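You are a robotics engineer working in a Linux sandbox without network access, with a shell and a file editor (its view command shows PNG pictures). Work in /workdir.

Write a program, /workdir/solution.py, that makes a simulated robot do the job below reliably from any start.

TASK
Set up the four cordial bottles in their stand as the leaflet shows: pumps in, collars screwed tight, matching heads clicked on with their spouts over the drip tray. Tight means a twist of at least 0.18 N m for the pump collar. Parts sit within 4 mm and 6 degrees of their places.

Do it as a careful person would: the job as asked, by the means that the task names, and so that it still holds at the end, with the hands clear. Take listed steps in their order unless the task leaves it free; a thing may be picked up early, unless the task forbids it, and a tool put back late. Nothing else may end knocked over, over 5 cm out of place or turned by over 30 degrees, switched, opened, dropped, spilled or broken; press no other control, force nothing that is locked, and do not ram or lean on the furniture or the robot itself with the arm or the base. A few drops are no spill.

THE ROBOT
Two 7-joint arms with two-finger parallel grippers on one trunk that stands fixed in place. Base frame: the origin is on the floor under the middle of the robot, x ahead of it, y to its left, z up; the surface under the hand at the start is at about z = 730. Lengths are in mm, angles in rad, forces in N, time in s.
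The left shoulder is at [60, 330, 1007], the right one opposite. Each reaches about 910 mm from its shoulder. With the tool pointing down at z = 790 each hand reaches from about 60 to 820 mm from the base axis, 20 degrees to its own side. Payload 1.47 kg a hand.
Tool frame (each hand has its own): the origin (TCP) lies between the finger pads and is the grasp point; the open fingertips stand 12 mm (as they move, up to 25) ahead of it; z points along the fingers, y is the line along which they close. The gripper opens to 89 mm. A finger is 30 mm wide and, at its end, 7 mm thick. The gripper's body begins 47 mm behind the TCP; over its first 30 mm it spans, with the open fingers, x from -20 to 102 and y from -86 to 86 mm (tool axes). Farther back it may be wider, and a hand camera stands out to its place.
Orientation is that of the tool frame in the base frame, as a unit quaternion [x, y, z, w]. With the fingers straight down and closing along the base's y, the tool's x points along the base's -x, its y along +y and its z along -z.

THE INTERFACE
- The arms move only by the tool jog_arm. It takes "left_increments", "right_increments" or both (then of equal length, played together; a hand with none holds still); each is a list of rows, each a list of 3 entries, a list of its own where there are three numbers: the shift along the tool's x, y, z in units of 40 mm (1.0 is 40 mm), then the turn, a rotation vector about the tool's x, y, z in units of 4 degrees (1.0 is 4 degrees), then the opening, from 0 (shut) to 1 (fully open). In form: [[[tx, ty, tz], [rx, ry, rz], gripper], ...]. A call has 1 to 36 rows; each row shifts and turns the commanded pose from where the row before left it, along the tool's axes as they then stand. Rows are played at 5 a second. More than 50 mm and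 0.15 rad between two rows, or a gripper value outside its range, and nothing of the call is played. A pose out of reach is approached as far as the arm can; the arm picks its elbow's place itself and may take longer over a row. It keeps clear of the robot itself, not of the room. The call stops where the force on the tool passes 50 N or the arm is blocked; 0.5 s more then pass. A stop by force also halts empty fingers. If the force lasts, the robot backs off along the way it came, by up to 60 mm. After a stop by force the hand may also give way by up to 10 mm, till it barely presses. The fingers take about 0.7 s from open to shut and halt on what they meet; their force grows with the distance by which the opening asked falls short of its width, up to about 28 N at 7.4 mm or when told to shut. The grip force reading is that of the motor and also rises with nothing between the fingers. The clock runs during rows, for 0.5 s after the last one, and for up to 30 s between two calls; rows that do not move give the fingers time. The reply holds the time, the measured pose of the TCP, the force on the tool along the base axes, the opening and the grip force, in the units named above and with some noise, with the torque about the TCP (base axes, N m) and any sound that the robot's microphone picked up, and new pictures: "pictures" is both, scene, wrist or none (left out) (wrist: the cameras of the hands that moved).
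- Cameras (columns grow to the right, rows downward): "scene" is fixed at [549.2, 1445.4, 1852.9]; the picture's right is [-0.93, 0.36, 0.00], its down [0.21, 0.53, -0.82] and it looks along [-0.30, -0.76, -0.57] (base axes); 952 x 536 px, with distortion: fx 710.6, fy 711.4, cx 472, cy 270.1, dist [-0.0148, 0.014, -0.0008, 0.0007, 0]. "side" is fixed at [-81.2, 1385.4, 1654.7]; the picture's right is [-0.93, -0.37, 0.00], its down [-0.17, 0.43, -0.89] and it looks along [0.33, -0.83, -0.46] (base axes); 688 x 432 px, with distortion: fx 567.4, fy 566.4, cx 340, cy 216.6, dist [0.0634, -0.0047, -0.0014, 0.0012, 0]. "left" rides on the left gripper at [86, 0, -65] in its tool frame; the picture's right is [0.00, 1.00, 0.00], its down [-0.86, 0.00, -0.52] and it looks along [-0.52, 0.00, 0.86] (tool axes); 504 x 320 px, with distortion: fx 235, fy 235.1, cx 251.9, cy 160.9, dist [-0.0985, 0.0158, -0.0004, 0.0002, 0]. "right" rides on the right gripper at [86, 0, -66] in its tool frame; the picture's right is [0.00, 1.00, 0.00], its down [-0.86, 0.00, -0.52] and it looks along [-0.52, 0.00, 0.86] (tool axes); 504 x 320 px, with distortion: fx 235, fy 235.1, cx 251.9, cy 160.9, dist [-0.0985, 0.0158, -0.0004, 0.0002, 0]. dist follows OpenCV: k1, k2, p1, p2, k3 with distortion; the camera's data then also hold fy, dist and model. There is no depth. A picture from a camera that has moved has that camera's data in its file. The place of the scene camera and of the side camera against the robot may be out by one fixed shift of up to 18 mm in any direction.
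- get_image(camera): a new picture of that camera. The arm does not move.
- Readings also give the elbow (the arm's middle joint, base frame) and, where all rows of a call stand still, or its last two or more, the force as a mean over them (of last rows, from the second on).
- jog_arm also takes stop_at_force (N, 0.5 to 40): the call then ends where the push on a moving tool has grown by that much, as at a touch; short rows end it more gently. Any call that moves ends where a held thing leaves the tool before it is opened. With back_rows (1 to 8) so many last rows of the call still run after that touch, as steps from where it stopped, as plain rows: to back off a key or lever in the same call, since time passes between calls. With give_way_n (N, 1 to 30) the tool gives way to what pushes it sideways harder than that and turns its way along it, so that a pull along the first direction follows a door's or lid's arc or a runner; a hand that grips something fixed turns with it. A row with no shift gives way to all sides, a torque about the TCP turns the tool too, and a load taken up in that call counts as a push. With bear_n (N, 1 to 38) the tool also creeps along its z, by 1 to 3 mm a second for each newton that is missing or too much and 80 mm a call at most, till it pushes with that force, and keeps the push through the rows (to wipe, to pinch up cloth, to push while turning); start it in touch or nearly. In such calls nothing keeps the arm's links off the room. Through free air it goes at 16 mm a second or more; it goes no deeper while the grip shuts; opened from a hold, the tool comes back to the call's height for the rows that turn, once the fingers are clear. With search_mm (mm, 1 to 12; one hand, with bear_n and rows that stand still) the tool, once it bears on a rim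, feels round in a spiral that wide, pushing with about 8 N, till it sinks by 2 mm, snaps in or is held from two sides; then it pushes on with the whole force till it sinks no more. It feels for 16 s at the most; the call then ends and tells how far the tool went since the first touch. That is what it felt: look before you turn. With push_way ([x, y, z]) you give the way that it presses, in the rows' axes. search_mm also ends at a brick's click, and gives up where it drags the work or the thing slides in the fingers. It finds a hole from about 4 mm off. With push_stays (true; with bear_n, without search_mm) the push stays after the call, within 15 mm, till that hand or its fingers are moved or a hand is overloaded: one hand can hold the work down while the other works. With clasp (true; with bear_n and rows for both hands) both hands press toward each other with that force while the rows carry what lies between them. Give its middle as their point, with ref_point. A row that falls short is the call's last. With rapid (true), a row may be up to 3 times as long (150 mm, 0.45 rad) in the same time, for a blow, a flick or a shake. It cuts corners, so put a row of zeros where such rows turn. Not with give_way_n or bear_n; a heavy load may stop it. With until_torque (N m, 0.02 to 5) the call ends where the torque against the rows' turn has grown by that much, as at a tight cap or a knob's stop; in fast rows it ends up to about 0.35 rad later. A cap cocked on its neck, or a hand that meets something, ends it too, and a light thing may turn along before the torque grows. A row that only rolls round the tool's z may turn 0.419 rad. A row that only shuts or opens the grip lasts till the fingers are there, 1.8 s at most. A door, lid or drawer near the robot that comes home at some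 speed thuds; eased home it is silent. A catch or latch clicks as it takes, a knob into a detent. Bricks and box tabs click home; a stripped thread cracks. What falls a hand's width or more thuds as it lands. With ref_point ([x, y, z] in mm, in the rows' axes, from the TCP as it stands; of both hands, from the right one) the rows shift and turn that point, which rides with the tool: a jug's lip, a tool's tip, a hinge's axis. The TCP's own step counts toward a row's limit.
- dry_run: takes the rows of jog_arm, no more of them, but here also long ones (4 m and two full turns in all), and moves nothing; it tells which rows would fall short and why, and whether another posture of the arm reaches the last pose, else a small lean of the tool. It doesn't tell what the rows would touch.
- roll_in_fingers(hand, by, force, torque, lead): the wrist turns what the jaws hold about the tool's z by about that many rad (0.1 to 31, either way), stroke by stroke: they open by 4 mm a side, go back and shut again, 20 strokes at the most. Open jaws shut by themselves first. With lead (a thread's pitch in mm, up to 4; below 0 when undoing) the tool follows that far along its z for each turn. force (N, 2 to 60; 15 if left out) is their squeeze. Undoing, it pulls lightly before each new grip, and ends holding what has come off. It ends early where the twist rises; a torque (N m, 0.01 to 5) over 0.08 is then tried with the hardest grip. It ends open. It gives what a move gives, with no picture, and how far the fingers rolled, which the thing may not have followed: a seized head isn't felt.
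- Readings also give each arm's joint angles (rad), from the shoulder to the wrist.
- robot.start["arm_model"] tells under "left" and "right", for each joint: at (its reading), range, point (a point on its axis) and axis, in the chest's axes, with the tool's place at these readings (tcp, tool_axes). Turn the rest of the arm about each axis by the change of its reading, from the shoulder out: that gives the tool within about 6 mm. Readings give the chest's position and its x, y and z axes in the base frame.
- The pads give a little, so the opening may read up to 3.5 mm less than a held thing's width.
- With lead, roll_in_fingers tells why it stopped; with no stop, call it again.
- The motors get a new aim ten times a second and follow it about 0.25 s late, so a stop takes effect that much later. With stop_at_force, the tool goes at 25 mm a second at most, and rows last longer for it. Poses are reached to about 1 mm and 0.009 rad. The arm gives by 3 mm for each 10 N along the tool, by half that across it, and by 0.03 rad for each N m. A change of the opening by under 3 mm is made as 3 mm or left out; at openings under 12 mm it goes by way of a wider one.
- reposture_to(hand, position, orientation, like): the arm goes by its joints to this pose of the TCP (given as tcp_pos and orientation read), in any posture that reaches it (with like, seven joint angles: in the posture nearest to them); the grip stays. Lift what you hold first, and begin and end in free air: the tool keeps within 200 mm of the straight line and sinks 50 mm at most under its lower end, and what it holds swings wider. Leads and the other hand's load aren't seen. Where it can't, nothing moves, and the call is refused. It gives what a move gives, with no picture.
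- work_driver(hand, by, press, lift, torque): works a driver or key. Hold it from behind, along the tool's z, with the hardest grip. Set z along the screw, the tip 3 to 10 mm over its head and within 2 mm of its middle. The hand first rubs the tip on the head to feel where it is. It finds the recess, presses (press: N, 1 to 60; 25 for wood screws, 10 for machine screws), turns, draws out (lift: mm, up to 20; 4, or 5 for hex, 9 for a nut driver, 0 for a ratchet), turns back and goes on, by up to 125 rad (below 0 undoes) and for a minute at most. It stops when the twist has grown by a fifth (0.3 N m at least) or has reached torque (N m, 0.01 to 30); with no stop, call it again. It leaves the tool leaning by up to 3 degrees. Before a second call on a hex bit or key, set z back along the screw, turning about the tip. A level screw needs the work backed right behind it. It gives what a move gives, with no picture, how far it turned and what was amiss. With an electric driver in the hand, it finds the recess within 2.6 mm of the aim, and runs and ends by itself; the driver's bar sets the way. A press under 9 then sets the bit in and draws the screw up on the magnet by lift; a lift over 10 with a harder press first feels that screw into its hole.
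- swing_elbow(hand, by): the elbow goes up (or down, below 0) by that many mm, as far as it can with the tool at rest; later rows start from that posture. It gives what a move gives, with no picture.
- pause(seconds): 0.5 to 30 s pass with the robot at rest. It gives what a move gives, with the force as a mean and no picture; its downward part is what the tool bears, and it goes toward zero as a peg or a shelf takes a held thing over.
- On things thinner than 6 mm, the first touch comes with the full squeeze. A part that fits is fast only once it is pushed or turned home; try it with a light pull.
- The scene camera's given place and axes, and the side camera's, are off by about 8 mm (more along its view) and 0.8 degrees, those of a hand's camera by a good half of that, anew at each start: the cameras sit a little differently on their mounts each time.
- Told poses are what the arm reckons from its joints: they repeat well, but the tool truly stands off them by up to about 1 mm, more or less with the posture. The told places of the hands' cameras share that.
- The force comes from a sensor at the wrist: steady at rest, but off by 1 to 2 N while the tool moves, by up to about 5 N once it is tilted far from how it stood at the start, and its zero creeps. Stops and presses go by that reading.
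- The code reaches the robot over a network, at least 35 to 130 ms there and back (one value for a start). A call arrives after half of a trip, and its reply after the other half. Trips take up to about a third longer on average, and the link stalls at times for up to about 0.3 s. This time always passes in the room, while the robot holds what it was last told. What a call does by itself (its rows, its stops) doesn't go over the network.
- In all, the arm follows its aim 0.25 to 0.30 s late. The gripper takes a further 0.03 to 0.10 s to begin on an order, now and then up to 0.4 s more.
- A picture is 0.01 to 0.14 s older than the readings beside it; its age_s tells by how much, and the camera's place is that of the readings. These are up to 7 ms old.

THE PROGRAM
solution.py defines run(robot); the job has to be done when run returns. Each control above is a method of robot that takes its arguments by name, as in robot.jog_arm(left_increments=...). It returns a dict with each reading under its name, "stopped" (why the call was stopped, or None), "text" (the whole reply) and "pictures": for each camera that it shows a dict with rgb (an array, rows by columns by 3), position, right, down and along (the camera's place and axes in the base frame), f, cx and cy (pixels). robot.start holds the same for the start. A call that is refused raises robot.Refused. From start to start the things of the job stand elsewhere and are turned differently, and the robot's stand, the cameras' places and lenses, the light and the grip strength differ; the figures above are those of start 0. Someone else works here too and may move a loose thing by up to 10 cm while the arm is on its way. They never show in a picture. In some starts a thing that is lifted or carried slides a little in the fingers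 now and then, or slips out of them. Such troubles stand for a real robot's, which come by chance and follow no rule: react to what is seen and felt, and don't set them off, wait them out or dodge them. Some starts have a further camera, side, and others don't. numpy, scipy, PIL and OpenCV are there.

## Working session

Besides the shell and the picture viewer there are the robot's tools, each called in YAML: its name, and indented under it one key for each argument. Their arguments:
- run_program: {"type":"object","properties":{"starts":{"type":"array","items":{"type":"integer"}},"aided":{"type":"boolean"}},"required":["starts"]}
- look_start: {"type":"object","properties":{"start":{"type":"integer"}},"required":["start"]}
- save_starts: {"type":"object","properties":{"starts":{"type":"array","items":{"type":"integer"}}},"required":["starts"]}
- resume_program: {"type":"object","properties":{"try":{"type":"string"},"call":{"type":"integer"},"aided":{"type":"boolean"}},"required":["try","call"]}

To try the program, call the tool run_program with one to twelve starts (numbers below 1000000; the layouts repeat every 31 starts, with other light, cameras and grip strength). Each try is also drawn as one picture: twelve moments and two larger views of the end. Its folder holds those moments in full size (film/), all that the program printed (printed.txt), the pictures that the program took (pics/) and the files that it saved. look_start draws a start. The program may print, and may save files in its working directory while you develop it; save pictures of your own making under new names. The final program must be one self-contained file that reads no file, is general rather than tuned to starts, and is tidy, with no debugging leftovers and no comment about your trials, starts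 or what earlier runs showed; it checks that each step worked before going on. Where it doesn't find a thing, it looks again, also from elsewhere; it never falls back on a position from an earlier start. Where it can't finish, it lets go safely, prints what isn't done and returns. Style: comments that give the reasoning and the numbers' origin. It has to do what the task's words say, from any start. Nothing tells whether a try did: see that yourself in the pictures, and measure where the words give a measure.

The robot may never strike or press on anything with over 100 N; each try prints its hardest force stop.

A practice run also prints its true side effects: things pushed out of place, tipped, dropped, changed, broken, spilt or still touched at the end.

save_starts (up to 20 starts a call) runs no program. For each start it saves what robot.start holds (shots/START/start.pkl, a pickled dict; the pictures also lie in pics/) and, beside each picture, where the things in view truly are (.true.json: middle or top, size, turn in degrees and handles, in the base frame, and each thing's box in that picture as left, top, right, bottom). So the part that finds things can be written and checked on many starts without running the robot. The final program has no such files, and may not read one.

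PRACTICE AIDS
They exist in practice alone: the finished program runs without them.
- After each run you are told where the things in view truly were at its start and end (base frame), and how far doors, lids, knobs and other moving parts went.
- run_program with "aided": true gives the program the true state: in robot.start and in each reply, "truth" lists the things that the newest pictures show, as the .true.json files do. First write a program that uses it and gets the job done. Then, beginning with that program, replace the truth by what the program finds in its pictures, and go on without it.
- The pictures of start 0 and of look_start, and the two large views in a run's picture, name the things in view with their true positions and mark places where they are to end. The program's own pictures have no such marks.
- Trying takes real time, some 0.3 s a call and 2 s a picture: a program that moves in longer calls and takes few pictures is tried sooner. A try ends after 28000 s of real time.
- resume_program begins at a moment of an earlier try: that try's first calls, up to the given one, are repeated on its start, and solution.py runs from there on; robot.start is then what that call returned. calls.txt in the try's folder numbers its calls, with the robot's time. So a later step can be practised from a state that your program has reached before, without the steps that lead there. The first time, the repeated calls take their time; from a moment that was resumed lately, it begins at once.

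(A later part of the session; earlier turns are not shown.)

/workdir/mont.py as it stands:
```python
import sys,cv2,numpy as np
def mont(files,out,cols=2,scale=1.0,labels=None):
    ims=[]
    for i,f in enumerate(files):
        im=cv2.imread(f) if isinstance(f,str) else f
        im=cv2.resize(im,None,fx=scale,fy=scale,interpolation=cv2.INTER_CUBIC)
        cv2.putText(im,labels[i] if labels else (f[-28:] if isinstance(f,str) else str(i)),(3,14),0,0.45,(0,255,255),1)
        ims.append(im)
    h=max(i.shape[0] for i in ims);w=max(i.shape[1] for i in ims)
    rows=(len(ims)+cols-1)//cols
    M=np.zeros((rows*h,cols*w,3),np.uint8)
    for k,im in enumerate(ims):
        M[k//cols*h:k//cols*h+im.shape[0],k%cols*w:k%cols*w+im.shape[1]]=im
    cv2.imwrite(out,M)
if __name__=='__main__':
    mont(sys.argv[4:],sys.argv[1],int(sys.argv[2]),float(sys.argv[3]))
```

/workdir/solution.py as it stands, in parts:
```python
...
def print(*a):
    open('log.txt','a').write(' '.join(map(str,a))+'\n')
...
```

View /workdir/v/m1.png

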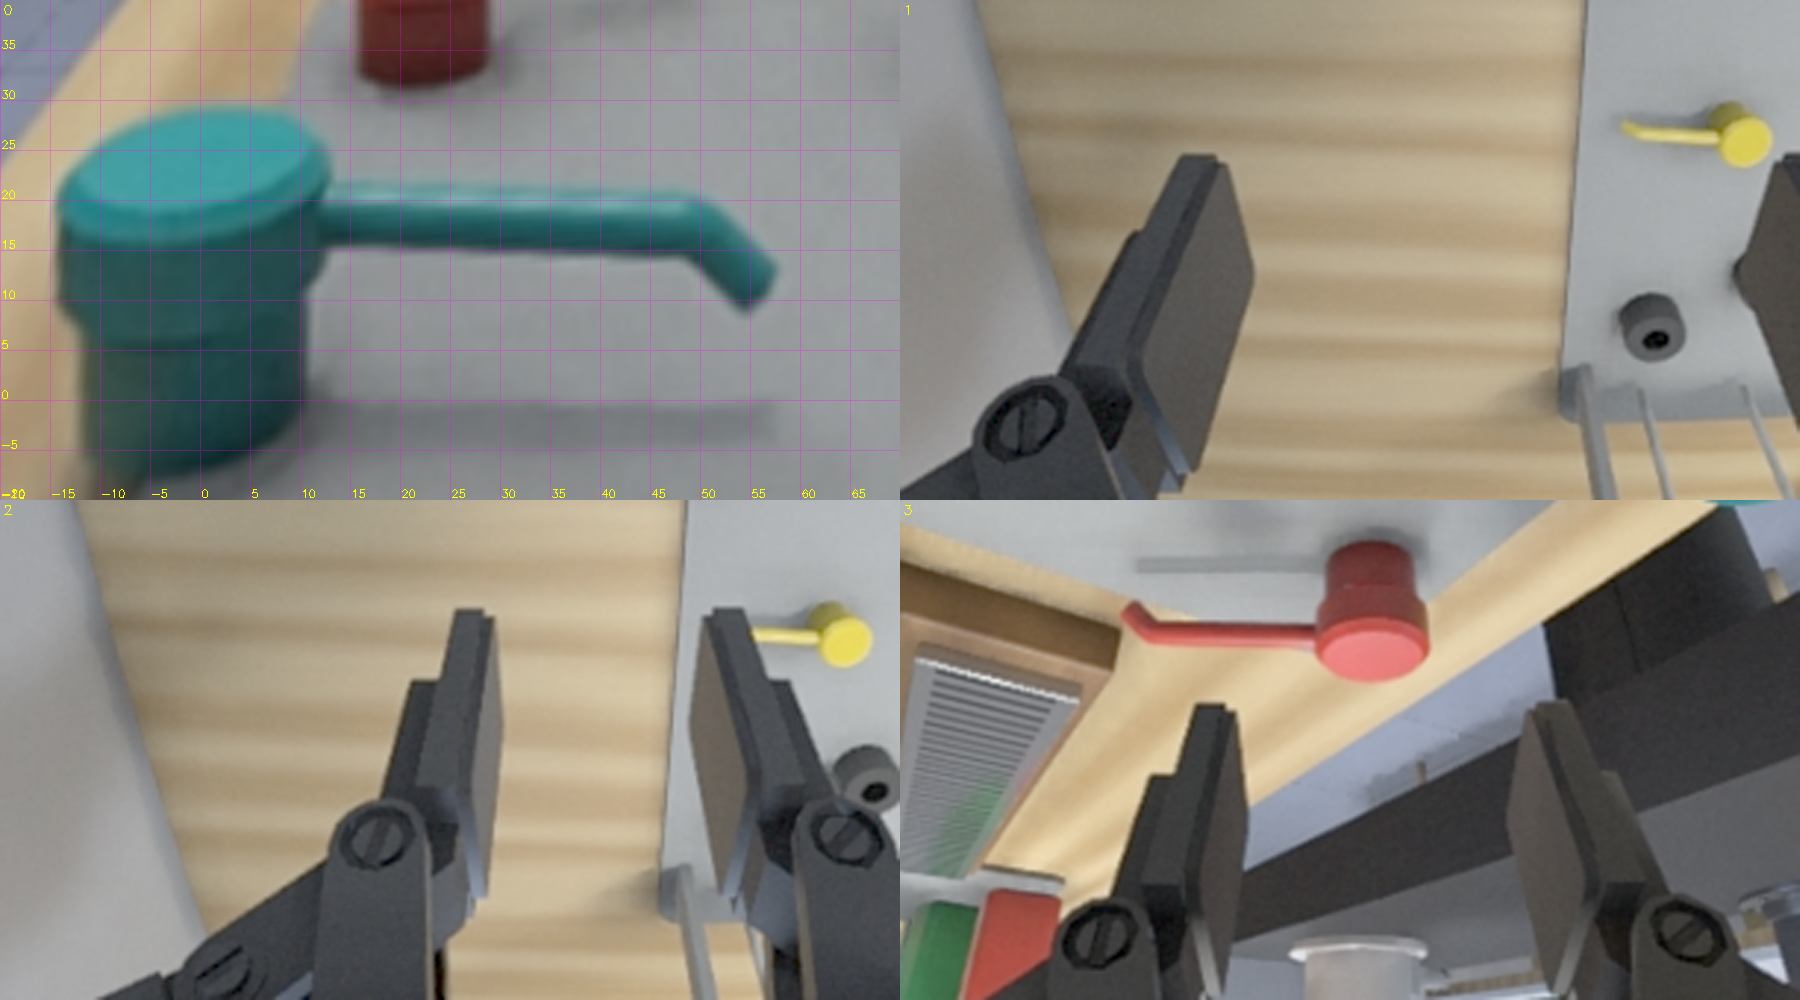

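```bash
mkdir -p /workdir/src && cd /workdir && cat > src/p1_shapes.py <<'E'
"""Set up four cordial bottles in their stand: bottles, pumps, collars, heads.

Every thing has a measured model made of convex solids. The same models are
fitted to the edges in the hand cameras' pictures and are used to keep the hands
clear of their surroundings. Lengths are in mm; poses are 4 x 4 matrices.
"""
import functools
import heapq
import itertools

import cv2
import numpy as np
from scipy.spatial import ConvexHull
from scipy.spatial.transform import Rotation

TABLE = 730.0               # given
MAT = TABLE + 6.0           # top of the two grey mats that the parts come on
UP = np.array([0.0, 0.0, 1.0])


# ---------------------------------------------------------------- poses

def shift(x=0.0, y=0.0, z=0.0):
    pose = np.eye(4)
    pose[:3, 3] = x, y, z
    return pose


def turn(axis, degrees):
    pose = np.eye(4)
    pose[:3, :3] = Rotation.from_euler(axis, degrees, degrees=True).as_matrix()
    return pose


def from_step(step):
    """The pose for six numbers: a shift and a rotation vector."""
    pose = shift(*step[:3])
    pose[:3, :3] = cv2.Rodrigues(np.asarray(step[3:], float))[0]
    return pose


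def to_step(pose):
    return np.r_[pose[:3, 3], Rotation.from_matrix(pose[:3, :3]).as_rotvec()]


def inv(pose):
    return np.linalg.inv(pose)


def apply(pose, points):
    """Points carried by one pose, or by each of a stack of poses."""
    return points @ np.swapaxes(pose[..., :3, :3], -1, -2) + pose[..., None, :3, 3]


def norm(vectors):
    return np.linalg.norm(vectors, axis=-1)


def yaw_of(pose):
    return np.degrees(np.arctan2(pose[1, 0], pose[0, 0]))


def tilt_of(pose):
    return np.degrees(np.arccos(np.clip(pose[2, 2], -1, 1)))


def wrap(degrees, period=360.0):
    return (degrees + period / 2) % period - period / 2


DOWN = turn("y", 180)       # fingers down, the camera on the robot's side


# ---------------------------------------------------------------- shapes

class Solid:
    """A convex piece: its corner points and the planes that bound it."""

    def __init__(self, *points):
        self.points = np.vstack(points).astype(float)
        self.planes = np.unique(ConvexHull(self.points).equations.round(3), axis=0)


def ring(radius, z, half=0.0):
    """A circle, or a square of that half width whose corners have the radius."""
    angle = (np.arange(32) + 0.5) * np.pi / 16
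    way = np.c_[np.cos(angle), np.sin(angle)]
    return np.c_[radius * way + max(half - radius, 0) * np.sign(way), np.full(32, z)]


def turned(*profile):
    return Solid(*(ring(radius, z) for radius, z in profile))


def box(xs, ys, zs):
    return Solid(list(itertools.product(xs, ys, zs)))


def rectangle(xs, ys, z):
    return np.array([(xs[i], ys[j], z) for i, j in ((0, 0), (1, 0), (1, 1), (0, 1))], float)


def disc(centre, axis, radius):
    across = np.linalg.svd([axis])[2][1:]
    return centre + ring(radius, 0)[::2, :2] @ across


def rod(start, end, radius):
    axis = np.subtract(end, start)
    return Solid(disc(start, axis, radius), disc(end, axis, radius))


class Shape:
    """Solids, and closed lines for the sharp edges that show inside their outline."""

    def __init__(self, solids, lines=()):
        self.solids, self.lines = solids, lines
        self.points = np.vstack([solid.points for solid in solids])
        self.low, self.high = self.points.min(0), self.points.max(0)

    def gap(self, points):
        """How far points are outside the shape at least; below zero inside it."""
        return np.min([(points @ s.planes[:, :3].T + s.planes[:, 3]).max(1)
                       for s in self.solids], axis=0)

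    def first_hit(self, eye, points, grow):
        """Where rays first meet the grown shape: 0 at the eye, 1 at the points."""
        first = np.full(len(points), np.inf)
        for solid in self.solids:
            rate = (points - eye) @ solid.planes[:, :3].T + 1e-9
            cut = (grow - solid.planes[:, 3] - solid.planes[:, :3] @ eye) / rate
            enter = np.where(rate < 0, cut, 0).max(1)
            leave = np.where(rate > 0, cut, np.inf).min(1)
            first = np.where(enter < leave, np.minimum(first, enter), first)
        return first


# The sizes below were measured in close, calibrated pictures of each thing.
# Each has its origin under the middle of its foot and z along its axis.
POCKET_X = (-105, -35, 35, 105)     # left to right, seen from the drip tray (-y)
POCKET_Y, POCKET_FLOOR, POCKET_RIM = 28, 16, 56
STAND = Shape([box((-145, 145), (-11.5, 67.5), (0, POCKET_RIM)),
               box((-145, 145), (-67.5, 0), (0, 16))],
              [rectangle((x - 27.5, x + 27.5), (0.5, 55.5), POCKET_RIM - 1) for x in POCKET_X]
              + [rectangle((-135, 135), (-60, -18), 18)])
RACK = Shape([box((-128, 128), (-15, 15), (108, 130)),
              box((-128, -120), (-15, 15), (0, 120)), box((120, 128), (-15, 15), (0, 120))],
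             [rectangle((-128, 128), (-15, 15), 130)])
BOTTLE = Shape([Solid(ring(7, 0, 26), ring(7, 113, 26), ring(15.5, 123)),
                turned((13.5, 120), (13.5, 142))], [ring(10.5, 142)])
PUMP = Shape([turned((3, 0), (3, 84)), turned((3, 80), (8, 88), (8, 123)),
              turned((13, 122), (13, 124)), turned((7.5, 123), (7.5, 140.5), (6, 142)),
              turned((4, 140), (4, 162))])
COLLAR = Shape([turned((18, 0), (18, 17.5), (16.5, 19))], [ring(8, 19), ring(14.5, 0)])
HEAD = Shape([turned((11, 0), (11, 14)), turned((13, 12), (13, 23.5), (11.5, 25)),
              rod((0, -10, 19), (0, -50, 18), 3), rod((0, -49, 18), (0, -56, 11.5), 2.8)],
             [ring(4.5, 0)])


def tip_of(width):
    """The fingertips' z: they swing on 55 mm links and stand at 12 when open."""
    return np.sqrt(55.0 ** 2 - (width / 2 - 9) ** 2) - 30.04


def finger_solids(width):
    """Each finger's pad, the plate behind it and the rib on that."""
    y, tip = width / 2, tip_of(width)
    return [box((-half, half), (side * (y + inner), side * (y + outer)), (tip - back, tip - front))
            for side in (-1, 1)
            for half, inner, outer, back, front in ((14.5, 0, 3, 38, 0.5), (15, 2, 7, 32, 0),
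                                                    (12, 6, 12.5, 32, 10))]


@functools.lru_cache(None)
def hand_shape(width):
    """The whole hand at an opening in whole mm, in the tool frame."""
    y, tip = width / 2, tip_of(width)
    solids = finger_solids(width)
    for side in (-1, 1):
        for half, pivots in ((18, ((20, -76), (y + 11, tip - 46))),
                             (8, ((35, -91), (y + 11, tip - 46), (y + 26, tip - 61)))):
            solids.append(Solid(*(disc((x, side * py, pz), (1, 0, 0), 7)
                                  for x in (-half, half) for py, pz in pivots)))
        solids.append(box((-14, 14), (side * (y + 1), side * (y + 13)), (tip - 50, tip - 30)))
    return Shape(solids + [
        Solid(rectangle((-20, 20), (-30, 30), -47), rectangle((-38, 38), (-52, 52), -110),
              rectangle((-38, 38), (-52, 52), -160)),               # body
        box((-54, -30), (-16, 16), (-120, -81)),                    # plug
        box((73, 108), (-22, 22), (-100, -67)),                     # camera
        rod((30, 0, -128), (85, 0, -95), 10)])                      # its stalk
E
cat > g1.py <<'E'
exec(open('src/p1_shapes.py').read())
from cal import V,pickle
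from mont import mont
cl,cr=pickle.load(open('cal19.pkl','rb'))
P=pickle.load(open('runs/005_start19/G0_89.pkl','rb'));print(P.keys())
print(open('runs/005_start19/solution.py').read()[-1300:])
E
python g1.py; grep -n "left t\|right t" runs/005_start19/printed.txt | tail -22 | cut -c1-120
```

```text
dict_keys(['position', 'right', 'down', 'along', 'f', 'cx', 'cy', 'fy', 'dist', 'model', 'age_s', 'rgb', 'tcp', 'R', 'truth', 'w', 'other'])
,(0,0,160),(0,-20,170),(45,0,170),(90,0,180),(0,30,170),(0,55,170),(30,30,250)]:
        R.cam_at(P+[0,0,60],d,tool(yaw,pitch));R.pic(f'R{k:02d}');k+=1
    R.repost([400,-220,1000],tool(0,0),like=[0,-0.3,0,1.8,0,1.4,2.5])
    H=get('pump head')[0]
    for yaw,pitch,d in [(0,0,150),(0,20,150),(90,30,150),(90,0,150),(90,-31,160)]:
        R.cam_at(H,d,tool(yaw,pitch));R.pic(f'R{k:02d}');k+=1
    R.go([400,-220,900],tool(0,0))
    C=get('pump collar')[1]
    for yaw,pitch,d in [(0,0,140),(0,25,150),(45,10,140)]:
        R.cam_at(C,d,tool(yaw,pitch));R.pic(f'R{k:02d}');k+=1
    R.go([330,-420,950],tool(0,-10))
    for w in (89,70,52,36,20,0,89):
        R.grip(w,hold=2);R.pic(f'W{w:02d}')
    R.go([400,-180,1000],tool(0,0))
    print('small steps')
    for d in ([.3,0,0],[.3,0,0],[.3,0,0],[-.3,0,0],[-.3,0,0],[-.3,0,0],[0,.3,0],[0,.3,0],[0,-.3,0],[0,-.3,0],[0,0,0],[0,0,0],[0,0,-1],[0,0,-1],[0,0,1],[0,0,1],[0,0,-20],[0,0,0],[0,0,-20],[0,0,40]):
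        R.go(R.p+d)
    L.repost([400,120,1080],tool(-90,55))
    for yaw,w in ((0,89),(90,89),(90,40),(90,0),(135,40),(180,40),(270,40)):
        R.go(None,tool(yaw,0),w=w,hold=3)
        P=L.pic(f'G{yaw}_{w}')
        P=pickle.load(open(f'G{yaw}_{w}.pkl','rb'));P['other']=(R.pos(),R.rot(),R.width());pickle.dump(P,open(f'G{yaw}_{w}.pkl','wb'))

35:right t 61.4 go [ 400. -180. 1000.] err [ 0.3  0.  -0.2] [-0.11  0.23  0.23] F [-0.7, -0.4, 0.2] T [0.06, -0.11, 0.0]
36:right t 62.3 go [ 400.  -179.7 1000. ] err [ 0.3 -0.3 -0.2] [-0.11  0.23  0.23] F [-0.3, -0.3, 0.3] T [0.05, -0.06, 0
37:right t 63.2 go [ 400.  -179.4 1000. ] err [-0.5  0.8 -0.1] [-0.11  0.23  0.23] F [-0.4, -0.2, 0.0] T [0.04, -0.07, 0
38:right t 64.0 go [ 400.  -179.7 1000. ] err [-0.4  1.1 -0.1] [-0.11  0.23  0.23] F [-0.3, -0.2, 0.3] T [0.03, -0.05, 0
39:right t 64.9 go [ 400. -180. 1000.] err [ 0.4  0.1 -0.2] [0.   0.23 0.23] F [-0.1, -0.1, 0.1] T [0.01, -0.02, 0.01] w
40:right t 65.8 go [ 400. -180. 1000.] err [ 0.4  0.1 -0.1] [-0.11  0.23  0.23] F [-0.3, -0.2, 0.1] T [0.04, -0.04, 0.01
41:right t 66.7 go [ 400. -180. 1000.] err [ 0.4  0.1 -0.1] [-0.11  0.23  0.23] F [-0.3, -0.1, -0.1] T [0.02, -0.05, 0.0
42:right t 67.5 go [ 400. -180.  999.] err [ 0.3  0.  -0.4] [-0.11  0.23  0.23] F [-0.3, -0.2, 0.3] T [0.04, -0.05, 0.01
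43:right t 68.4 go [ 400. -180.  998.] err [ 0.7  0.1 -0.3] [-0.11  0.23  0.23] F [-0.6, -0.2, 0.0] T [0.03, -0.09, 0.01
44:right t 69.3 go [ 400. -180.  999.] err [ 0.2  0.2 -0.1] [-0.11  0.23  0.23] F [-0.4, -0.1, -0.1] T [0.02, -0.07, 0.0
45:right t 70.2 go [ 400. -180. 1000.] err [ 0.5  0.  -0.2] [-0.11  0.23  0.23] F [-0.4, -0.2, 0.5] T [0.03, -0.06, 0.0]
46:right t 71.1 go [ 400. -180.  980.] err [-0.1  0.4 -0.3] [-0.11  0.23  0.23] F [-0.3, -0.2, 0.5] T [0.02, -0.04, 0.0]
47:right t 71.9 go [ 400. -180.  980.] err [-0.2  0.4  0. ] [-0.11  0.23  0.23] F [-0.1, -0.3, 0.5] T [0.04, -0.03, 0.0]
48:right t 72.8 go [ 400. -180.  960.] err [ 0.2 -0.1 -0.1] [0.   0.23 0.11] F [-0.3, -0.1, 0.0] T [0.01, -0.05, 0.01] w
49:right t 73.7 go [ 400. -180. 1000.] err [-0.4 -0.1  0.2] [0.   0.11 0.11] F [-0.2, -0.7, 0.1] T [0.11, -0.03, 0.0] w 
51:right t 80.0 go [ 400. -180. 1000.] err [-0.2  0.  -0.2] [-0.11  0.23  0.23] F [-0.2, 0.1, 0.6] T [0.0, -0.03, 0.01] 
52:right t 83.8 go [ 400. -180. 1000.] err [0.3 0.4 0.2] [0.   0.16 0.16] F [0.2, -0.2, 0.3] T [0.02, 0.03, 0.0] w 88.8 
53:right t 85.8 go [ 400. -180. 1000.] err [0.3 0.5 0.3] [0.   0.16 0.16] F [0.1, -0.3, 0.2] T [0.04, 0.01, 0.0] w 40.0 
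54:right t 87.8 go [ 400. -180. 1000.] err [0.3 0.5 0.3] [0.   0.16 0.16] F [0.2, -0.5, 0.1] T [0.07, 0.02, 0.0] w 0.0 2
55:right t 90.4 go [ 400. -180. 1000.] err [0.3 0.3 0.2] [-0.11  0.04  0.23] F [0.2, -0.4, 0.2] T [0.06, 0.03, 0.01] w 4
56:right t 93.0 go [ 400. -180. 1000.] err [0.2 0.4 0.1] [-0.11 -0.11  0.23] F [-0.2, -0.1, 0.2] T [0.02, -0.03, 0.01] w
57:right t 96.7 go [ 400. -180. 1000.] err [0.  0.7 0.2] [ 0.08 -0.08  0.32] F [0.2, -0.6, -0.2] T [0.09, 0.03, 0.01] w 
```

```bash
cd /workdir && cat > src/p2_vision.py <<'E'


class Thing:
    def __init__(self, name, shape, colour=None, pose=None):
        self.name, self.shape, self.colour, self.pose = name, shape, colour, pose

    def at(self, pose):
        return Thing(self.name, self.shape, self.colour, pose)

    @property
    def middle(self):
        return apply(self.pose, (self.shape.low + self.shape.high)[None] / 2)[0]

    @property
    def radius(self):
        return norm(self.shape.high - self.shape.low) / 2


# ---------------------------------------------------------------- pictures

FOCAL, CANVAS = 235.0, np.array([568, 352])     # pinhole that holds a hand camera's picture
PINHOLE = np.array([[FOCAL, 0, CANVAS[0] / 2], [0, FOCAL, CANVAS[1] / 2], [0, 0, 1]])


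def sample(image, pixels):
    return cv2.remap(image, pixels.astype(np.float32), None, cv2.INTER_LINEAR)


def ramp(value, zero, one):
    return np.clip((value - zero) / (one - zero), 0, 1)


class View:
    """A hand camera's picture, rid of lens distortion, with the camera's pose."""

    def __init__(self, picture, pose, blockers):
        lens = np.array([[picture["f"], 0, picture["cx"]],
                         [0, picture.get("fy", picture["f"]), picture["cy"]], [0, 0, 1]])
        source = cv2.initUndistortRectifyMap(lens, np.array(picture.get("dist", np.zeros(5))),
                                             None, PINHOLE, CANVAS, cv2.CV_32FC2)[0]
        rgb = np.float32(picture["rgb"]) / 255
        self.rgb = cv2.remap(rgb, source, None, cv2.INTER_CUBIC, borderMode=cv2.BORDER_REPLICATE)
        self.pose = pose
        self.masks = {}
        self.clear = sample(np.ones(rgb.shape[:2], np.uint8), source)
        for thing in blockers:
            self.clear &= 1 - self.silhouette(thing)
        self.clear = cv2.erode(self.clear, np.ones((5, 5), np.uint8))

    @property
    def eye(self):
        return self.pose[:3, 3]

    def project(self, points):
        local = (points - self.eye) @ self.pose[:3, :3]
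        return FOCAL * local[..., :2] / np.maximum(local[..., 2:], 1) + CANVAS / 2

    def silhouette(self, thing):
        image = np.zeros(CANVAS[::-1], np.uint8)
        for solid in thing.shape.solids:
            points = apply(thing.pose, solid.points)
            if ((points - self.eye) @ self.pose[:3, 2]).min() > 5:
                hull = cv2.convexHull(np.int32(16 * self.project(points)))
                cv2.fillConvexPoly(image, hull, 1, shift=4)
        return image


def outline(thing, view, others=()):
    """Points 2 px apart on a thing's visible edges, with their normals in the
    picture, and whether they are on its border against the background."""
    points, normals = [], []
    loops = [(solid.points, True) for solid in thing.shape.solids]
    for corners, solid in loops + [(line, False) for line in thing.shape.lines]:
        corners = apply(thing.pose, corners)
        pixels = view.project(corners)
        order = cv2.convexHull(np.float32(pixels), returnPoints=False)[:, 0] if solid \
            else np.arange(len(corners))
        order = np.r_[order, order[0]]
        sides = np.diff(pixels[order], axis=0)
        length = np.r_[0, np.cumsum(np.minimum(norm(sides), 600) + 1e-6)]
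        along = np.arange(0, length[-1], 2.0)
        points.append(np.stack([np.interp(along, length, c) for c in corners[order].T], 1))
        normals.append(sides[np.searchsorted(length, along, "right") - 1, ::-1] * (1, -1))
    points, normals = np.vstack(points), np.vstack(normals)
    normals /= norm(normals)[:, None] + 1e-9

    def first_hit(body, targets, grow):
        local = apply(inv(body.pose), np.vstack([view.eye, targets]))
        return body.shape.first_hit(local[0], local[1:], grow)

    seen = sample(view.clear, view.project(points)[None])[0] > 0
    seen &= first_hit(thing, points, -0.15) > 1
    for other in others:
        if in_front(other, thing, view):
            seen &= first_hit(other, points, 1.0) > 1
    points, normals = points[seen], normals[seen]
    beside = points + normals @ view.pose[:3, :2].T * 1.5 / FOCAL * norm(points - view.eye)[:, None]
    return points, normals, np.isinf(first_hit(thing, beside, 0))


def in_front(other, thing, view):
    ray, offset = thing.middle - view.eye, other.middle - view.eye
    part = np.clip(offset @ ray / (ray @ ray), 0, 1)
    return norm(offset - part * ray) < other.radius + part * thing.radius
E
cat > dv.py <<'E'
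# offline helpers
import pickle,glob,time,sys,os
for _f in sorted(glob.glob('/workdir/src/p[12]*.py')): exec(open(_f).read())
from mont import mont
def cam_pose(P):
    T=shift(*P['position']);u,_,v=np.linalg.svd(np.stack([P['right'],P['down'],P['along']],1));T[:3,:3]=u@v;return T
def tool_pose(P):
    T=shift(*P['tcp']);T[:3,:3]=P['R'];return T
NOM=np.eye(4);_a=np.radians(31.2);NOM[:3,:3]=np.array([[0,1,0],[-np.cos(_a),0,-np.sin(_a)],[-np.sin(_a),0,np.cos(_a)]]).T;NOM[:3,3]=86.2,0,-66.6
def load(f,mount=None,block=True):
    P=pickle.load(open(f,'rb'));T=tool_pose(P)
    v=View(P,T@(NOM if mount is None else mount),[Thing('hand',hand_shape(round(P['w'])),None,T)] if block else [])
    v.P=P;v.tool=T;v.name=f.split('/')[-1][:-4];return v
def draw(v,things,k=3,crop=None,others=(),gamma=0.8,size=None):
    c0=np.zeros(2);sz=CANVAS
    if crop is not None:
        px=v.project(apply(crop.pose,crop.shape.points));lo,hi=px.min(0),px.max(0);s=max(hi-lo)*1.15+16
        c0=(lo+hi)/2-s/2;sz=np.array([s,s]);k=size/s
    M=np.array([[k,0,-k*c0[0]],[0,k,-k*c0[1]]])
    im=cv2.warpAffine(np.clip(v.rgb[:,:,::-1],0,1)**gamma,M,tuple(int(round(x*k)) for x in sz),flags=cv2.INTER_CUBIC)
    im=np.uint8(np.clip(im,0,1)*255)
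    for t in things:
        p,n,o=outline(t,v,[x for x in list(things)+list(others) if x is not t])
        for q,oo in zip((v.project(p)-c0)*k,o): cv2.circle(im,tuple(np.int32(np.clip(q,-1e4,1e4)*16).tolist()),10,(255,0,255) if oo else (255,255,0),-1,cv2.LINE_AA,4)
    return im
COLS=['teal','green','red','yellow']
def true_things(T):
    out=[];n={}
    for t in T:
        i=n.get(t['name'],0);n[t['name']]=i+1
        sh,col={'bottle stand':(STAND,'brown'),'cordial bottle':(BOTTLE,COLS[i]),'pump':(PUMP,'white'),'pump collar':(COLLAR,'black'),'pump head':(HEAD,COLS[i])}.get(t['name'],(None,None))
        if sh is None: continue
        x=Thing(t['name']+str(i),sh,col,shift(*t['centre'])@turn('z',t['yaw'])@shift(0,22.5*(sh is HEAD),-t['size'][2]/2));x.tilt=t['tilt']
        if not x.tilt: x.pose[2,3]=t['foot_top_z'][0]
        out.append(x)
    ps=np.array([x.pose[:3,3] for x in out if x.shape is PUMP])
    if len(ps)==4:
        d=ps[3]-ps[0];x=Thing('rack',RACK,None,shift(*ps.mean(0)[:2],MAT)@turn('z',np.degrees(np.arctan2(d[1],d[0]))));x.tilt=0;out.append(x)
    return out
SURV={int(d.split('start')[1]):d for d in glob.glob('/workdir/runs/009_*')+glob.glob('/workdir/runs/010_*')}
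E
cat > g1.py <<'E'
from dv import *
import lay
cl,cr=pickle.load(open('cal19.pkl','rb'))
mk=lambda c:NOM@from_step(np.r_[c[:3],np.radians(c[3:])])
ims=[]
for n in ('G0_89','G90_89','G90_40','G90_0','G135_40','G270_40'):
    v=load(f'runs/005_start19/{n}.pkl',mk(cl));p,R,w=v.P['other'];T=shift(*p);T[:3,:3]=R
    h=Thing('h',hand_shape(round(w)),None,T);ims.append(draw(v,[h],crop=h,size=640,gamma=0.6)[::-1,::-1])
print(to_step(inv(NOM)@inv(v.tool)@cam_pose(v.P)))
mont(ims,'v/m1.png',3)
ims=[]
for n in ('W89','W36'):
    v=load(f'runs/005_start19/{n}.pkl',mk(cr),False);h=Thing('h',hand_shape(round(v.P['w'])),None,v.tool)
    im=draw(v,[],k=1.7,gamma=0.6);s=cv2.resize(v.silhouette(h)*255,im.shape[1::-1]);im[cv2.Canny(s,50,100)>0]=(255,0,255);ims.append(im[250:])
mont(ims,'v/m2.png',2)
E
python g1.py
```

```text
[ 7.76081374e-01  1.58724082e-02  7.10491330e-01  7.33884505e-04
  1.17504354e-03 -3.64506691e-04]
```

View /workdir/v/m1.png

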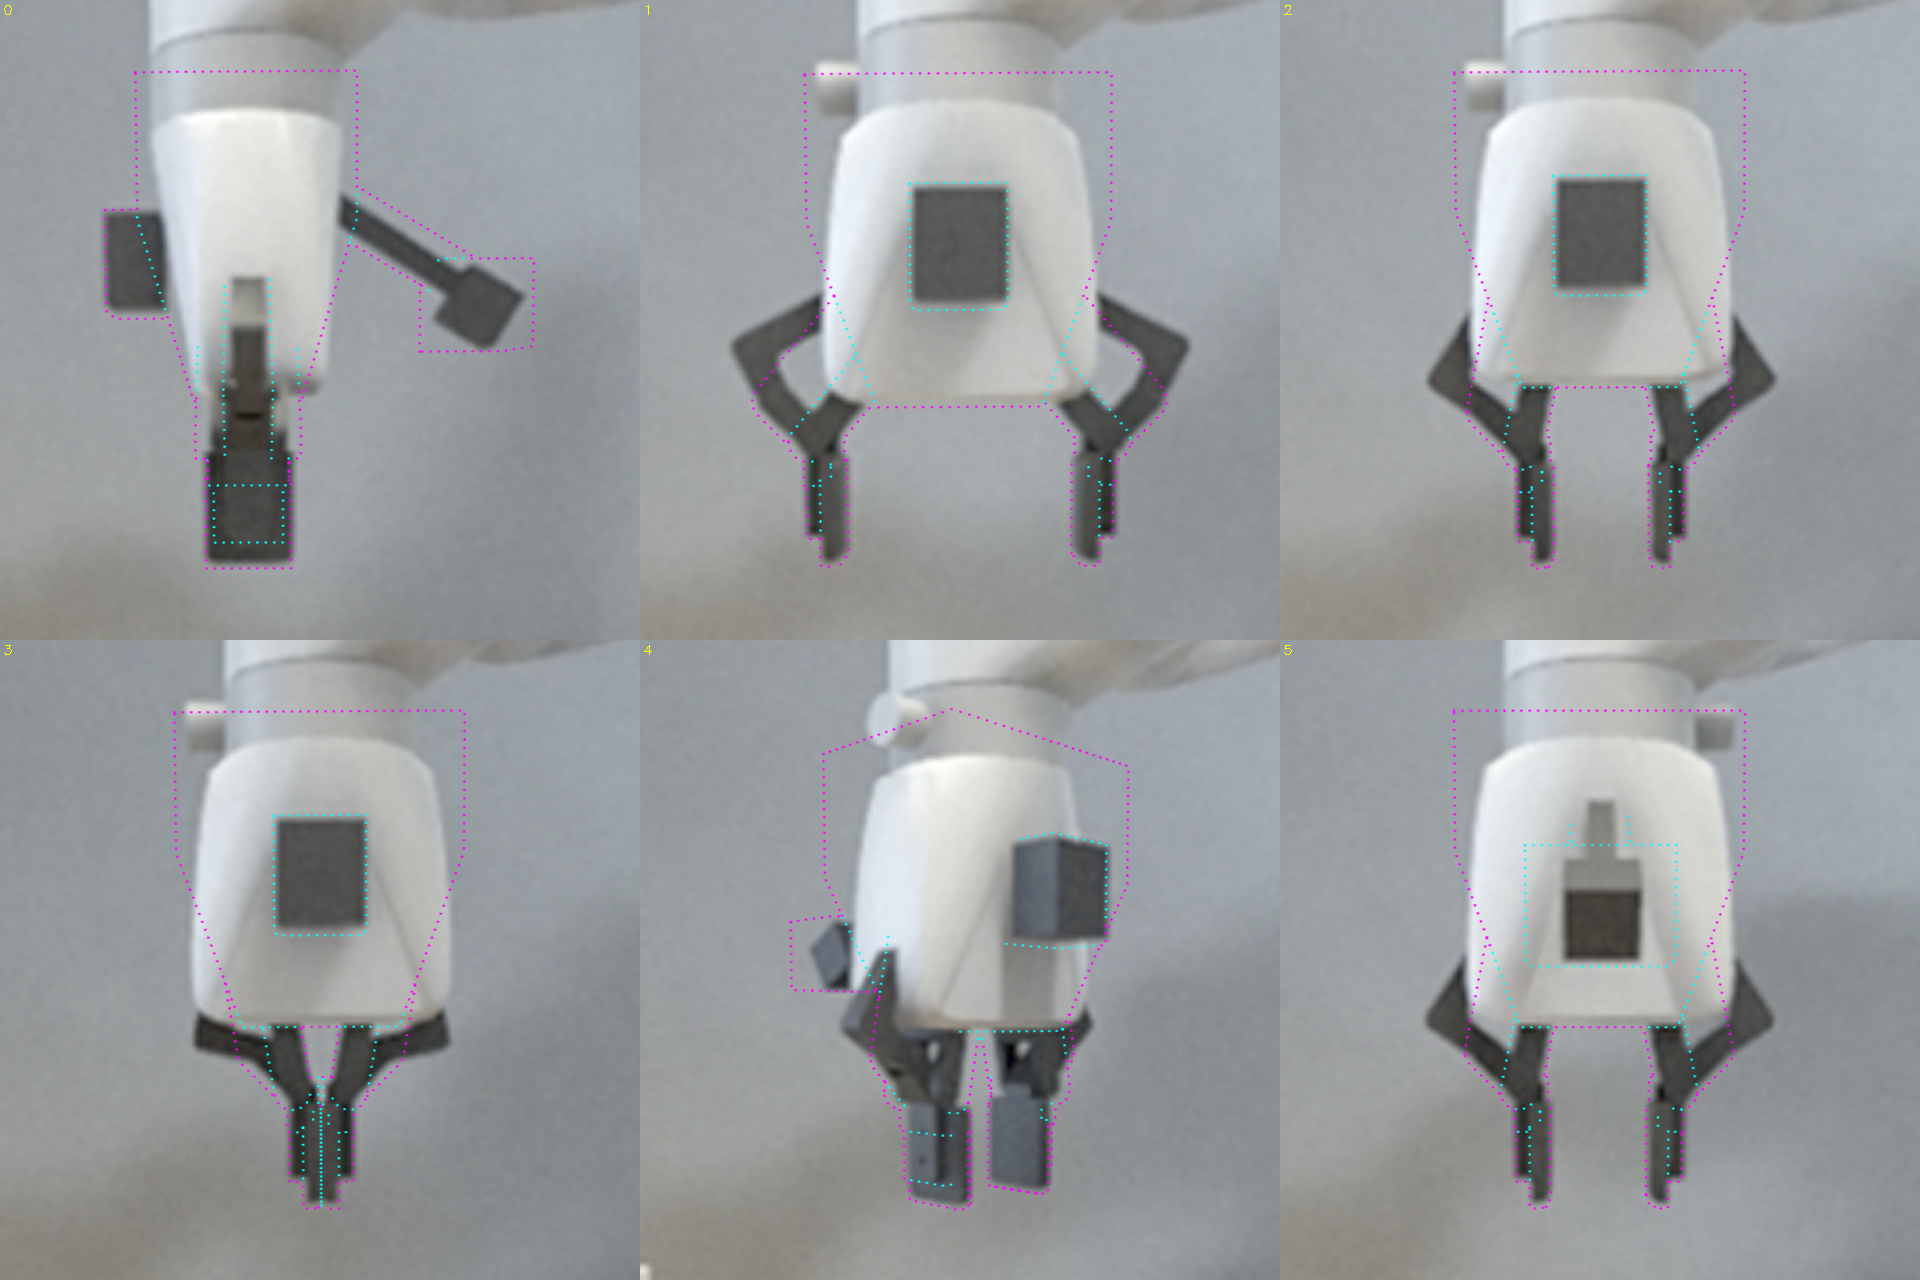

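View /workdir/v/m2.png

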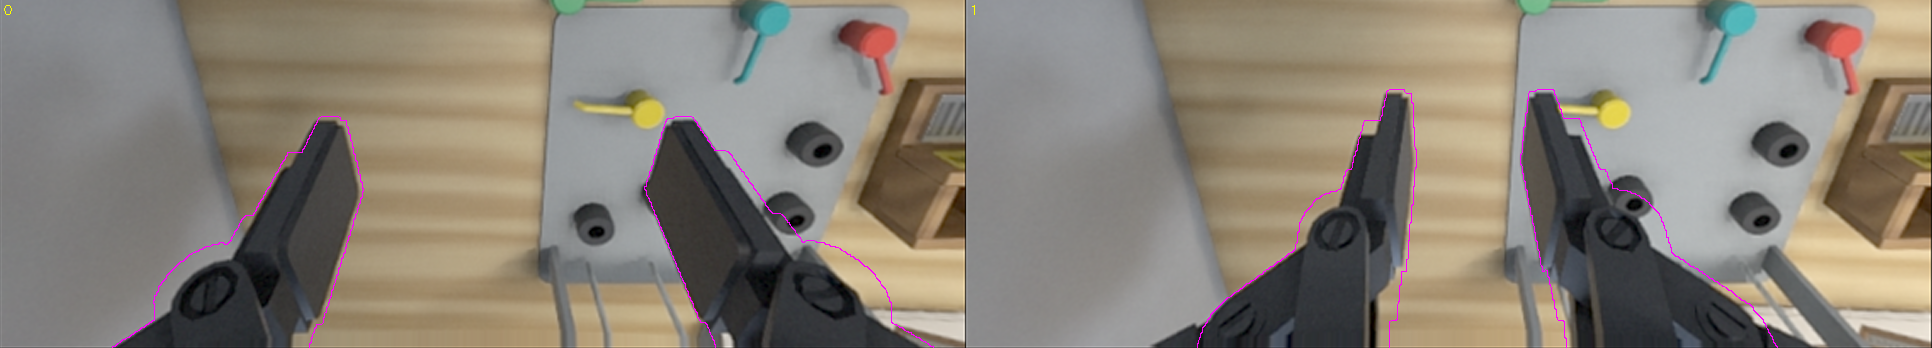

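```bash
cd /workdir && python - <<'E'
s=open('src/p1_shapes.py').read()
i=s.index('def finger_solids')
s=s[:i]+'''def finger_solids(width):
    """Each finger's pad, the plate behind it and the rib on that."""
    y, tip = width / 2, tip_of(width)
    return [box((-half, half), (side * (y + inner), side * (y + outer)), (tip - back, tip - front))
            for side in (-1, 1)
            for half, inner, outer, back, front in FINGER]


FINGER = ((14.5, 0, 3, 38, 1.5), (14.5, 2, 7, 32, 0.7), (7, 6, 12, 40, 10))


@functools.lru_cache(None)
def hand_shape(width):
    """The whole hand at an opening in whole mm, in the tool frame."""
    y, tip = width / 2, tip_of(width)
    swing = np.arcsin((y - 9) / 55) + 0.48
    knuckle, elbow = (y + 11, tip - 46), (35 + 49 * np.sin(swing), -91 + 49 * np.cos(swing))
    solids = finger_solids(width)
    for side in (-1, 1):
        for half, pivots in ((15, (knuckle, (20, -76))), (7, (knuckle, elbow, (35, -91)))):
            solids.append(Solid(*(disc((x, side * py, pz), (1, 0, 0), 6)
                                  for x in (-half, half) for py, pz in pivots)))
        solids.append(box((-8, 8), (side * (y + 2), side * (y + 12)), (tip - 50, tip - 30)))
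    body = Solid(*(rectangle((-x, x), (-y, y), z) for x, y, z in (
        (25, 35, -47), (14, 51, -47), (37, 22, -125), (22, 50, -125))), ring(41, -160))
    plug = box((-54, -30), (-16, 16), (-120, -82))
    camera = box((-12, 12), (-12, 12), (-12, 12)).points
    return Shape(solids + [body, plug, rod((30, 0, -122), (85, 0, -86), 6),
                           Solid(apply(shift(90, 0, -83) @ turn("y", -31), camera))])
'''
open('src/p1_shapes.py','w').write(s)
E
cat >> src/p2_vision.py <<'E'


# ---------------------------------------------------------------- fitting

class Edges:
    """Edge strength in a picture along the normals through a thing's outline."""

    def __init__(self, thing, view, others, reach, by_colour=False):
        self.view = view
        points, normals, border = outline(thing, view, others)
        keep = border if by_colour else np.ones(len(points), bool)
        self.local = apply(inv(thing.pose), points[keep])
        self.normals, self.start = normals[keep], view.project(points[keep])
        self.offsets = np.arange(-reach - 1, reach + 1.1, 0.5)
        if not keep.any():
            return
        taps = np.arange(-reach - 1.5, reach + 1.6, 0.5)
        pixels = self.start[:, None] + taps[:, None] * self.normals[:, None]
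        tangents = self.normals[:, None, ::-1] * (0.7, -0.7)
        image = view.mask(thing.colour) if by_colour else view.rgb
        values = sum(sample(image, pixels + k * tangents) for k in (-1, 0, 1)) / 3
        fall = values[:, :-2] - values[:, 2:]
        self.strength = 0.2 * np.maximum(fall, 0) if by_colour else norm(fall)
        before, here, after = self.strength[:, :-2], self.strength[:, 1:-1], self.strength[:, 2:]
        peak = (here > before) & (here >= after)
        self.peaks = self.offsets[1:-1] + peak * 0.25 * (after - before) \
            / np.maximum(2 * here - before - after, 1e-6)
        # Grain makes steps of up to 0.02 a pixel; from 0.06 on, an edge is plain.
        self.trust = peak * here ** 2 / (here ** 2 + 0.04 ** 2)
        self.appeal = peak * here ** 0.7

    def moved(self, pose):
        return ((self.view.project(apply(pose, self.local)) - self.start) * self.normals).sum(-1)

    def match(self, pose, spread):
        """For each point, the way to the likeliest edge, and a weight for it."""
        miss = self.peaks - self.moved(pose)[:, None]
        best = (self.appeal * np.exp(-0.5 * (miss / (1.5 * spread)) ** 2)).argmax(1)
        chosen = np.arange(len(best)), best
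        return miss[chosen], self.trust[chosen] / (1 + (miss[chosen] / spread) ** 2)


def fit(sights, frame, sigma, others=(), stages=((5, False), (2.5, False), (1.5, False))):
    """Move a model onto the edges in pictures. `sights` pairs views with the thing
    at its expected pose, which it may leave by about `sigma` along and about the
    axes of `frame`. Each stage searches so many pixels, by colour or by any edge.
    Gives the pose and the share of the outline that lies on an edge."""
    expected = sights[0][1].pose
    nudges = np.array([0.05] * 3 + [5e-4] * 3)
    step, share = np.zeros(6), 0.0

    def pose(s):
        return frame @ from_step(s) @ inv(frame) @ expected

    for reach, by_colour in stages:
        edges = [Edges(thing.at(pose(step)), view, others, reach, by_colour) for view, thing in sights]
        edges = [e for e in edges if len(e.local)]
        if not edges:
            return expected, 0.0
        for spread in reach * np.array([0.8, 0.6, 0.45, 0.35]):
            poses = np.array([pose(step + d) for d in np.vstack([np.zeros(6), np.diag(nudges)])])
            moved = np.hstack([e.moved(poses) for e in edges])
            slope = (moved[1:] - moved[0]) / nudges[:, None]
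            miss, weight = np.hstack([e.match(poses[0], spread) for e in edges])
            prior = 1 / np.square(sigma)
            step += np.linalg.solve(slope * weight @ slope.T + np.diag(prior),
                                    slope * weight @ miss - prior * step)
        share = weight.mean()
    return pose(step), share
E
cat > c1.py <<'E'
from dv import *
# colour statistics per camera and start, with truth
import collections
D={}
for s,d in sorted(SURV.items()):
    S=pickle.load(open(d+'/start.pkl','rb'));T=true_things(S['truth'])
    for f in sorted(glob.glob(d+'/[LR]?.pkl')):
        v=load(f);sil=[v.silhouette(t) for t in T];tot=sum(sil);o=collections.defaultdict(list)
        for t,m in zip(T,sil):
            if t.tilt or t.colour is None: continue
            if t.shape is PUMP: m=v.silhouette(Thing('',Shape(PUMP.solids[2:4]),None,t.pose))
            elif t.shape is STAND: m=v.silhouette(Thing('',Shape([box((-145,145),(-11,67),(55,56))]),None,t.pose))&(tot==1)
            else: m=m&(tot==1)
            m=cv2.erode(m&v.clear,np.ones((7,7),np.uint8))>0
            o[t.colour].append(v.rgb[m][::3])
        g=np.stack(np.meshgrid(np.arange(380,720,8.),np.arange(-550,600,8.),[730.]),-1).reshape(1,-1,3);px=v.project(g)
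        ok=sample(v.clear,px)[0]>0;o['all']=[sample(v.rgb,px)[0][ok]]
        ok&=sample(cv2.dilate(tot,np.ones((9,9),np.uint8)),px)[0]==0;o['table']=[sample(v.rgb,px)[0][ok]]
        D[s,v.name]={k:np.vstack(x) for k,x in o.items()}
pickle.dump(D,open('col.pkl','wb'))
hsv=lambda x:cv2.cvtColor(np.float32(x)[None].clip(0,1),cv2.COLOR_RGB2HSV)[0]
for s in sorted(SURV):
  for c in 'LR':
    row=f'{s:2d}{c}'
    for k in ('table','yellow','brown','red','green','teal','white','black'):
        x=[D[q][k] for q in D if q[0]==s and q[1][0]==c and k in D[q]]
        if not x or len(np.vstack(x))<5: row+=' '*13;continue
        x=np.vstack(x)
        if k=='table':
            h=hsv(x);g=hsv(np.median(x[(h[:,1]<0.25)&(h[:,2]<0.7)],0)[None])[0];x=x[h[:,1]>0.3];row+=' |%3d %2d %2d'%(g[0],g[1]*100,g[2]*100)
        h=hsv(np.median(x,0)[None])[0];row+=' |%s%3d %2d %2d '%(k[:1],h[0],h[1]*100,h[2]*100)
    print(row)
E
python c1.py
```

```text
 0L |290  1 45 |t 33 45 61  |y 47 72 51  |b 26 48 35  |r  3 73 51  |g142 59 31  |t183 71 28  |w355  4 54  |b247  7 12 
 0R |247  0 49 |t 35 46 66  |y 44 88 54  |b 26 47 36  |r  6 83 55  |g134 64 36  |t182 65 36  |w 14  3 52  |b344  2 18 
 3L |170  4 50 |t 39 44 67  |y 51 76 57  |b 28 53 36  |r  4 75 58  |g142 64 38  |t180 71 40  |w 52  4 56  |b 37  4 12 
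 3R | 23 14 57 |t 31 54 79  |y 39 84 60  |b 24 58 48  |r  5 83 64  |g137 68 42  |t172 65 37  |w 27 21 72  |b 26 22 24 
 4L | 44  4 51 |t 36 47 72  |y 49 81 64  |b 27 52 43  |r  5 77 67  |g138 64 46  |t176 70 41  |w 39 12 59  |b 35  5 13 
 4R | 14  3 56 |t 34 45 71  |y 46 83 53  |b 25 71 26  |r  5 82 62               |t175 49 49  |w 23 15 76  |b 25 12 26 
 6L |225 10 54 |t 35 39 67  |y 48 78 55  |b 23 40 40  |r  1 73 54  |g144 68 39  |t187 77 42  |w323  2 54  |b229 13 11 
 6R |219  9 55 |t 36 37 61  |y 48 76 46  |b 26 66 25  |r  4 73 57  |g141 62 55  |t188 76 48  |w244  1 64  |b227  8 16 
 7L | 19  4 49 |t 34 48 65  |y 48 82 58  |b 25 48 40  |r  3 78 59               |t178 71 36  |w 32 16 55  |b 15  8 14 
 7R | 32  6 61 |t 34 46 75  |y 47 82 60  |b 26 72 33  |r  4 75 69               |t171 65 58  |w 32 15 81  |b 24 15 27 
 9L | 61  5 38 |t 36 51 55  |y 49 80 48  |b 28 53 29  |r  4 78 64  |g139 67 30  |t177 73 29  |w 43 13 49  |b102  4  9 
 9R | 40  8 47 |t 35 51 61  |y 44 79 49  |b 26 54 34  |r  4 73 75  |g130 62 36  |t176 46 49  |w 38 13 52  |b 36 12 21 
10L |221  0 48 |t 35 45 67  |y 49 76 52  |b 26 52 39  |r  4 74 57  |g140 68 36  |t182 72 35  |w 31  9 55  |b212  9 11 
10R | 27  2 46 |t 35 48 64  |y 46 84 49  |b 26 54 37  |r  4 82 51  |g134 65 32  |t183 63 43  |w 37 11 64  |b 28  8 16 
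14L |212  9 51 |t 36 41 67  |y 49 77 50  |b 27 41 38  |r  1 49 49  |g144 70 34  |t187 70 39  |w231  6 59  |b  4  5 16 
14R |212 10 56 |t 37 39 62  |y 49 80 55  |b 28 59 27  |r  1 75 60  |g142 68 37  |t180 63 38  |w218  3 51  |b234  4 23 
16L |247  3 51 |t 32 45 65  |y 45 76 58  |b 24 45 41  |r  2 75 56  |g140 63 39  |t184 70 37  |w  6  5 63  |b257  8 16 
16R |344  4 50 |t 32 47 61  |y 46 83 55  |b 24 50 40  |r  4 69 54  |g135 63 38  |t180 66 32  |w  1  5 56  |b  0  8 25 
17L |249  2 38 |t 33 50 59  |y 47 80 50  |b 25 57 34  |r  5 75 55  |g136 65 34  |t178 71 32  |w 48 11 33  |b 27 10  8 
17R |264  3 44 |t 34 47 58  |y 44 88 59  |b 27 69 28  |r  6 82 55  |g136 64 35  |t178 70 45  |w 30 11 56  |b 23 10 15 
18L | 50  4 42 |t 35 49 59  |y 48 81 47  |b 28 52 32  |r  4 78 46  |g136 66 27  |t177 75 43  |w 35 15 55  |b 32  7 10 
18R | 18  1 45 |t 34 49 61  |y 44 84 50  |b 27 49 32  |r  5 81 51  |g134 63 28  |t180 53 47  |w 27  6 50  |b 20  8 18 
21L |206 11 43 |t 38 41 57  |y 51 80 55  |b 28 51 32  |r  3 72 50  |g143 69 39  |t182 76 46  |w102  4 58  |b193  7 11 
21R |244  5 47 |t 34 45 61  |y 44 82 52  |b 24 52 35  |r  4 79 51  |g140 66 38  |t181 52 51  |w 28  8 58  |b 20  7 16 
22L | 24  2 47 |t 35 48 66  |y 47 76 54  |b 27 52 42  |r  5 73 51  |g141 65 38  |t179 71 36  |w 32 12 54  |b 14  4 12 
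22R | 22  6 54 |t 33 47 67  |y 45 82 65  |b 27 60 41  |r  5 82 62               |t176 70 40  |w 26 16 70  |b 22 14 21 
24L |254  3 48 |t 33 44 65  |y 44 75 58  |b 23 46 35  |r  3 74 52  |g142 61 40  |t184 73 35  |w 18 14 55  |b254  7 14 
24R | 10  6 61 |t 31 48 79  |y 42 84 69  |b 24 63 38  |r  5 80 72  |g130 55 40  |t181 48 64  |w 13  9 65  |b  7 10 29 
26L |175  1 43 |t 35 46 56  |y 47 78 48  |b 28 45 34  |r  3 77 46  |g140 68 29  |t180 71 29  |w 33 10 49  |b 89  1  9 
26R |221  2 47 |t 35 42 53  |y 47 84 55  |b 26 57 28  |r  4 73 45  |g137 55 31  |t183 67 53  |w218  2 47  |b290  0 18 
28L |199  1 48 |t 36 44 65  |y 50 75 56  |b 28 47 38  |r  3 72 40  |g142 65 36  |t178 63 32  |w 33  8 64  |b268  1 13 
28R |229  2 50 |t 35 44 61  |y 44 80 50  |b 26 59 27  |r  2 74 72  |g137 64 42  |t180 63 34  |w308  1 46  |b281  4 16 
29L | 61 18 58 |t209 31 59  |y 62 70 54  |b 34 30 31  |r  0 67 49  |g151 74 46  |t191 79 50  |w202 20 60  |b208 36 15 
29R |229  7 58 |t 35 39 69  |y 45 79 64  |b 24 47 37  |r  2 73 80  |g140 64 42  |t183 68 42  |w343  2 68  |b266  6 20 
30L |331  2 52 |t 33 46 72  |y 46 77 60  |b 25 51 41  |r  3 78 51  |g140 61 39  |t180 74 36  |w 21 11 64  |b331  6 13 
30R |215  7 62 |t 36 40 73  |y 48 84 73  |b 26 49 37  |r  4 77 64  |g131 57 48  |t187 64 54  |w245  0 62  |b295  1 21 
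```

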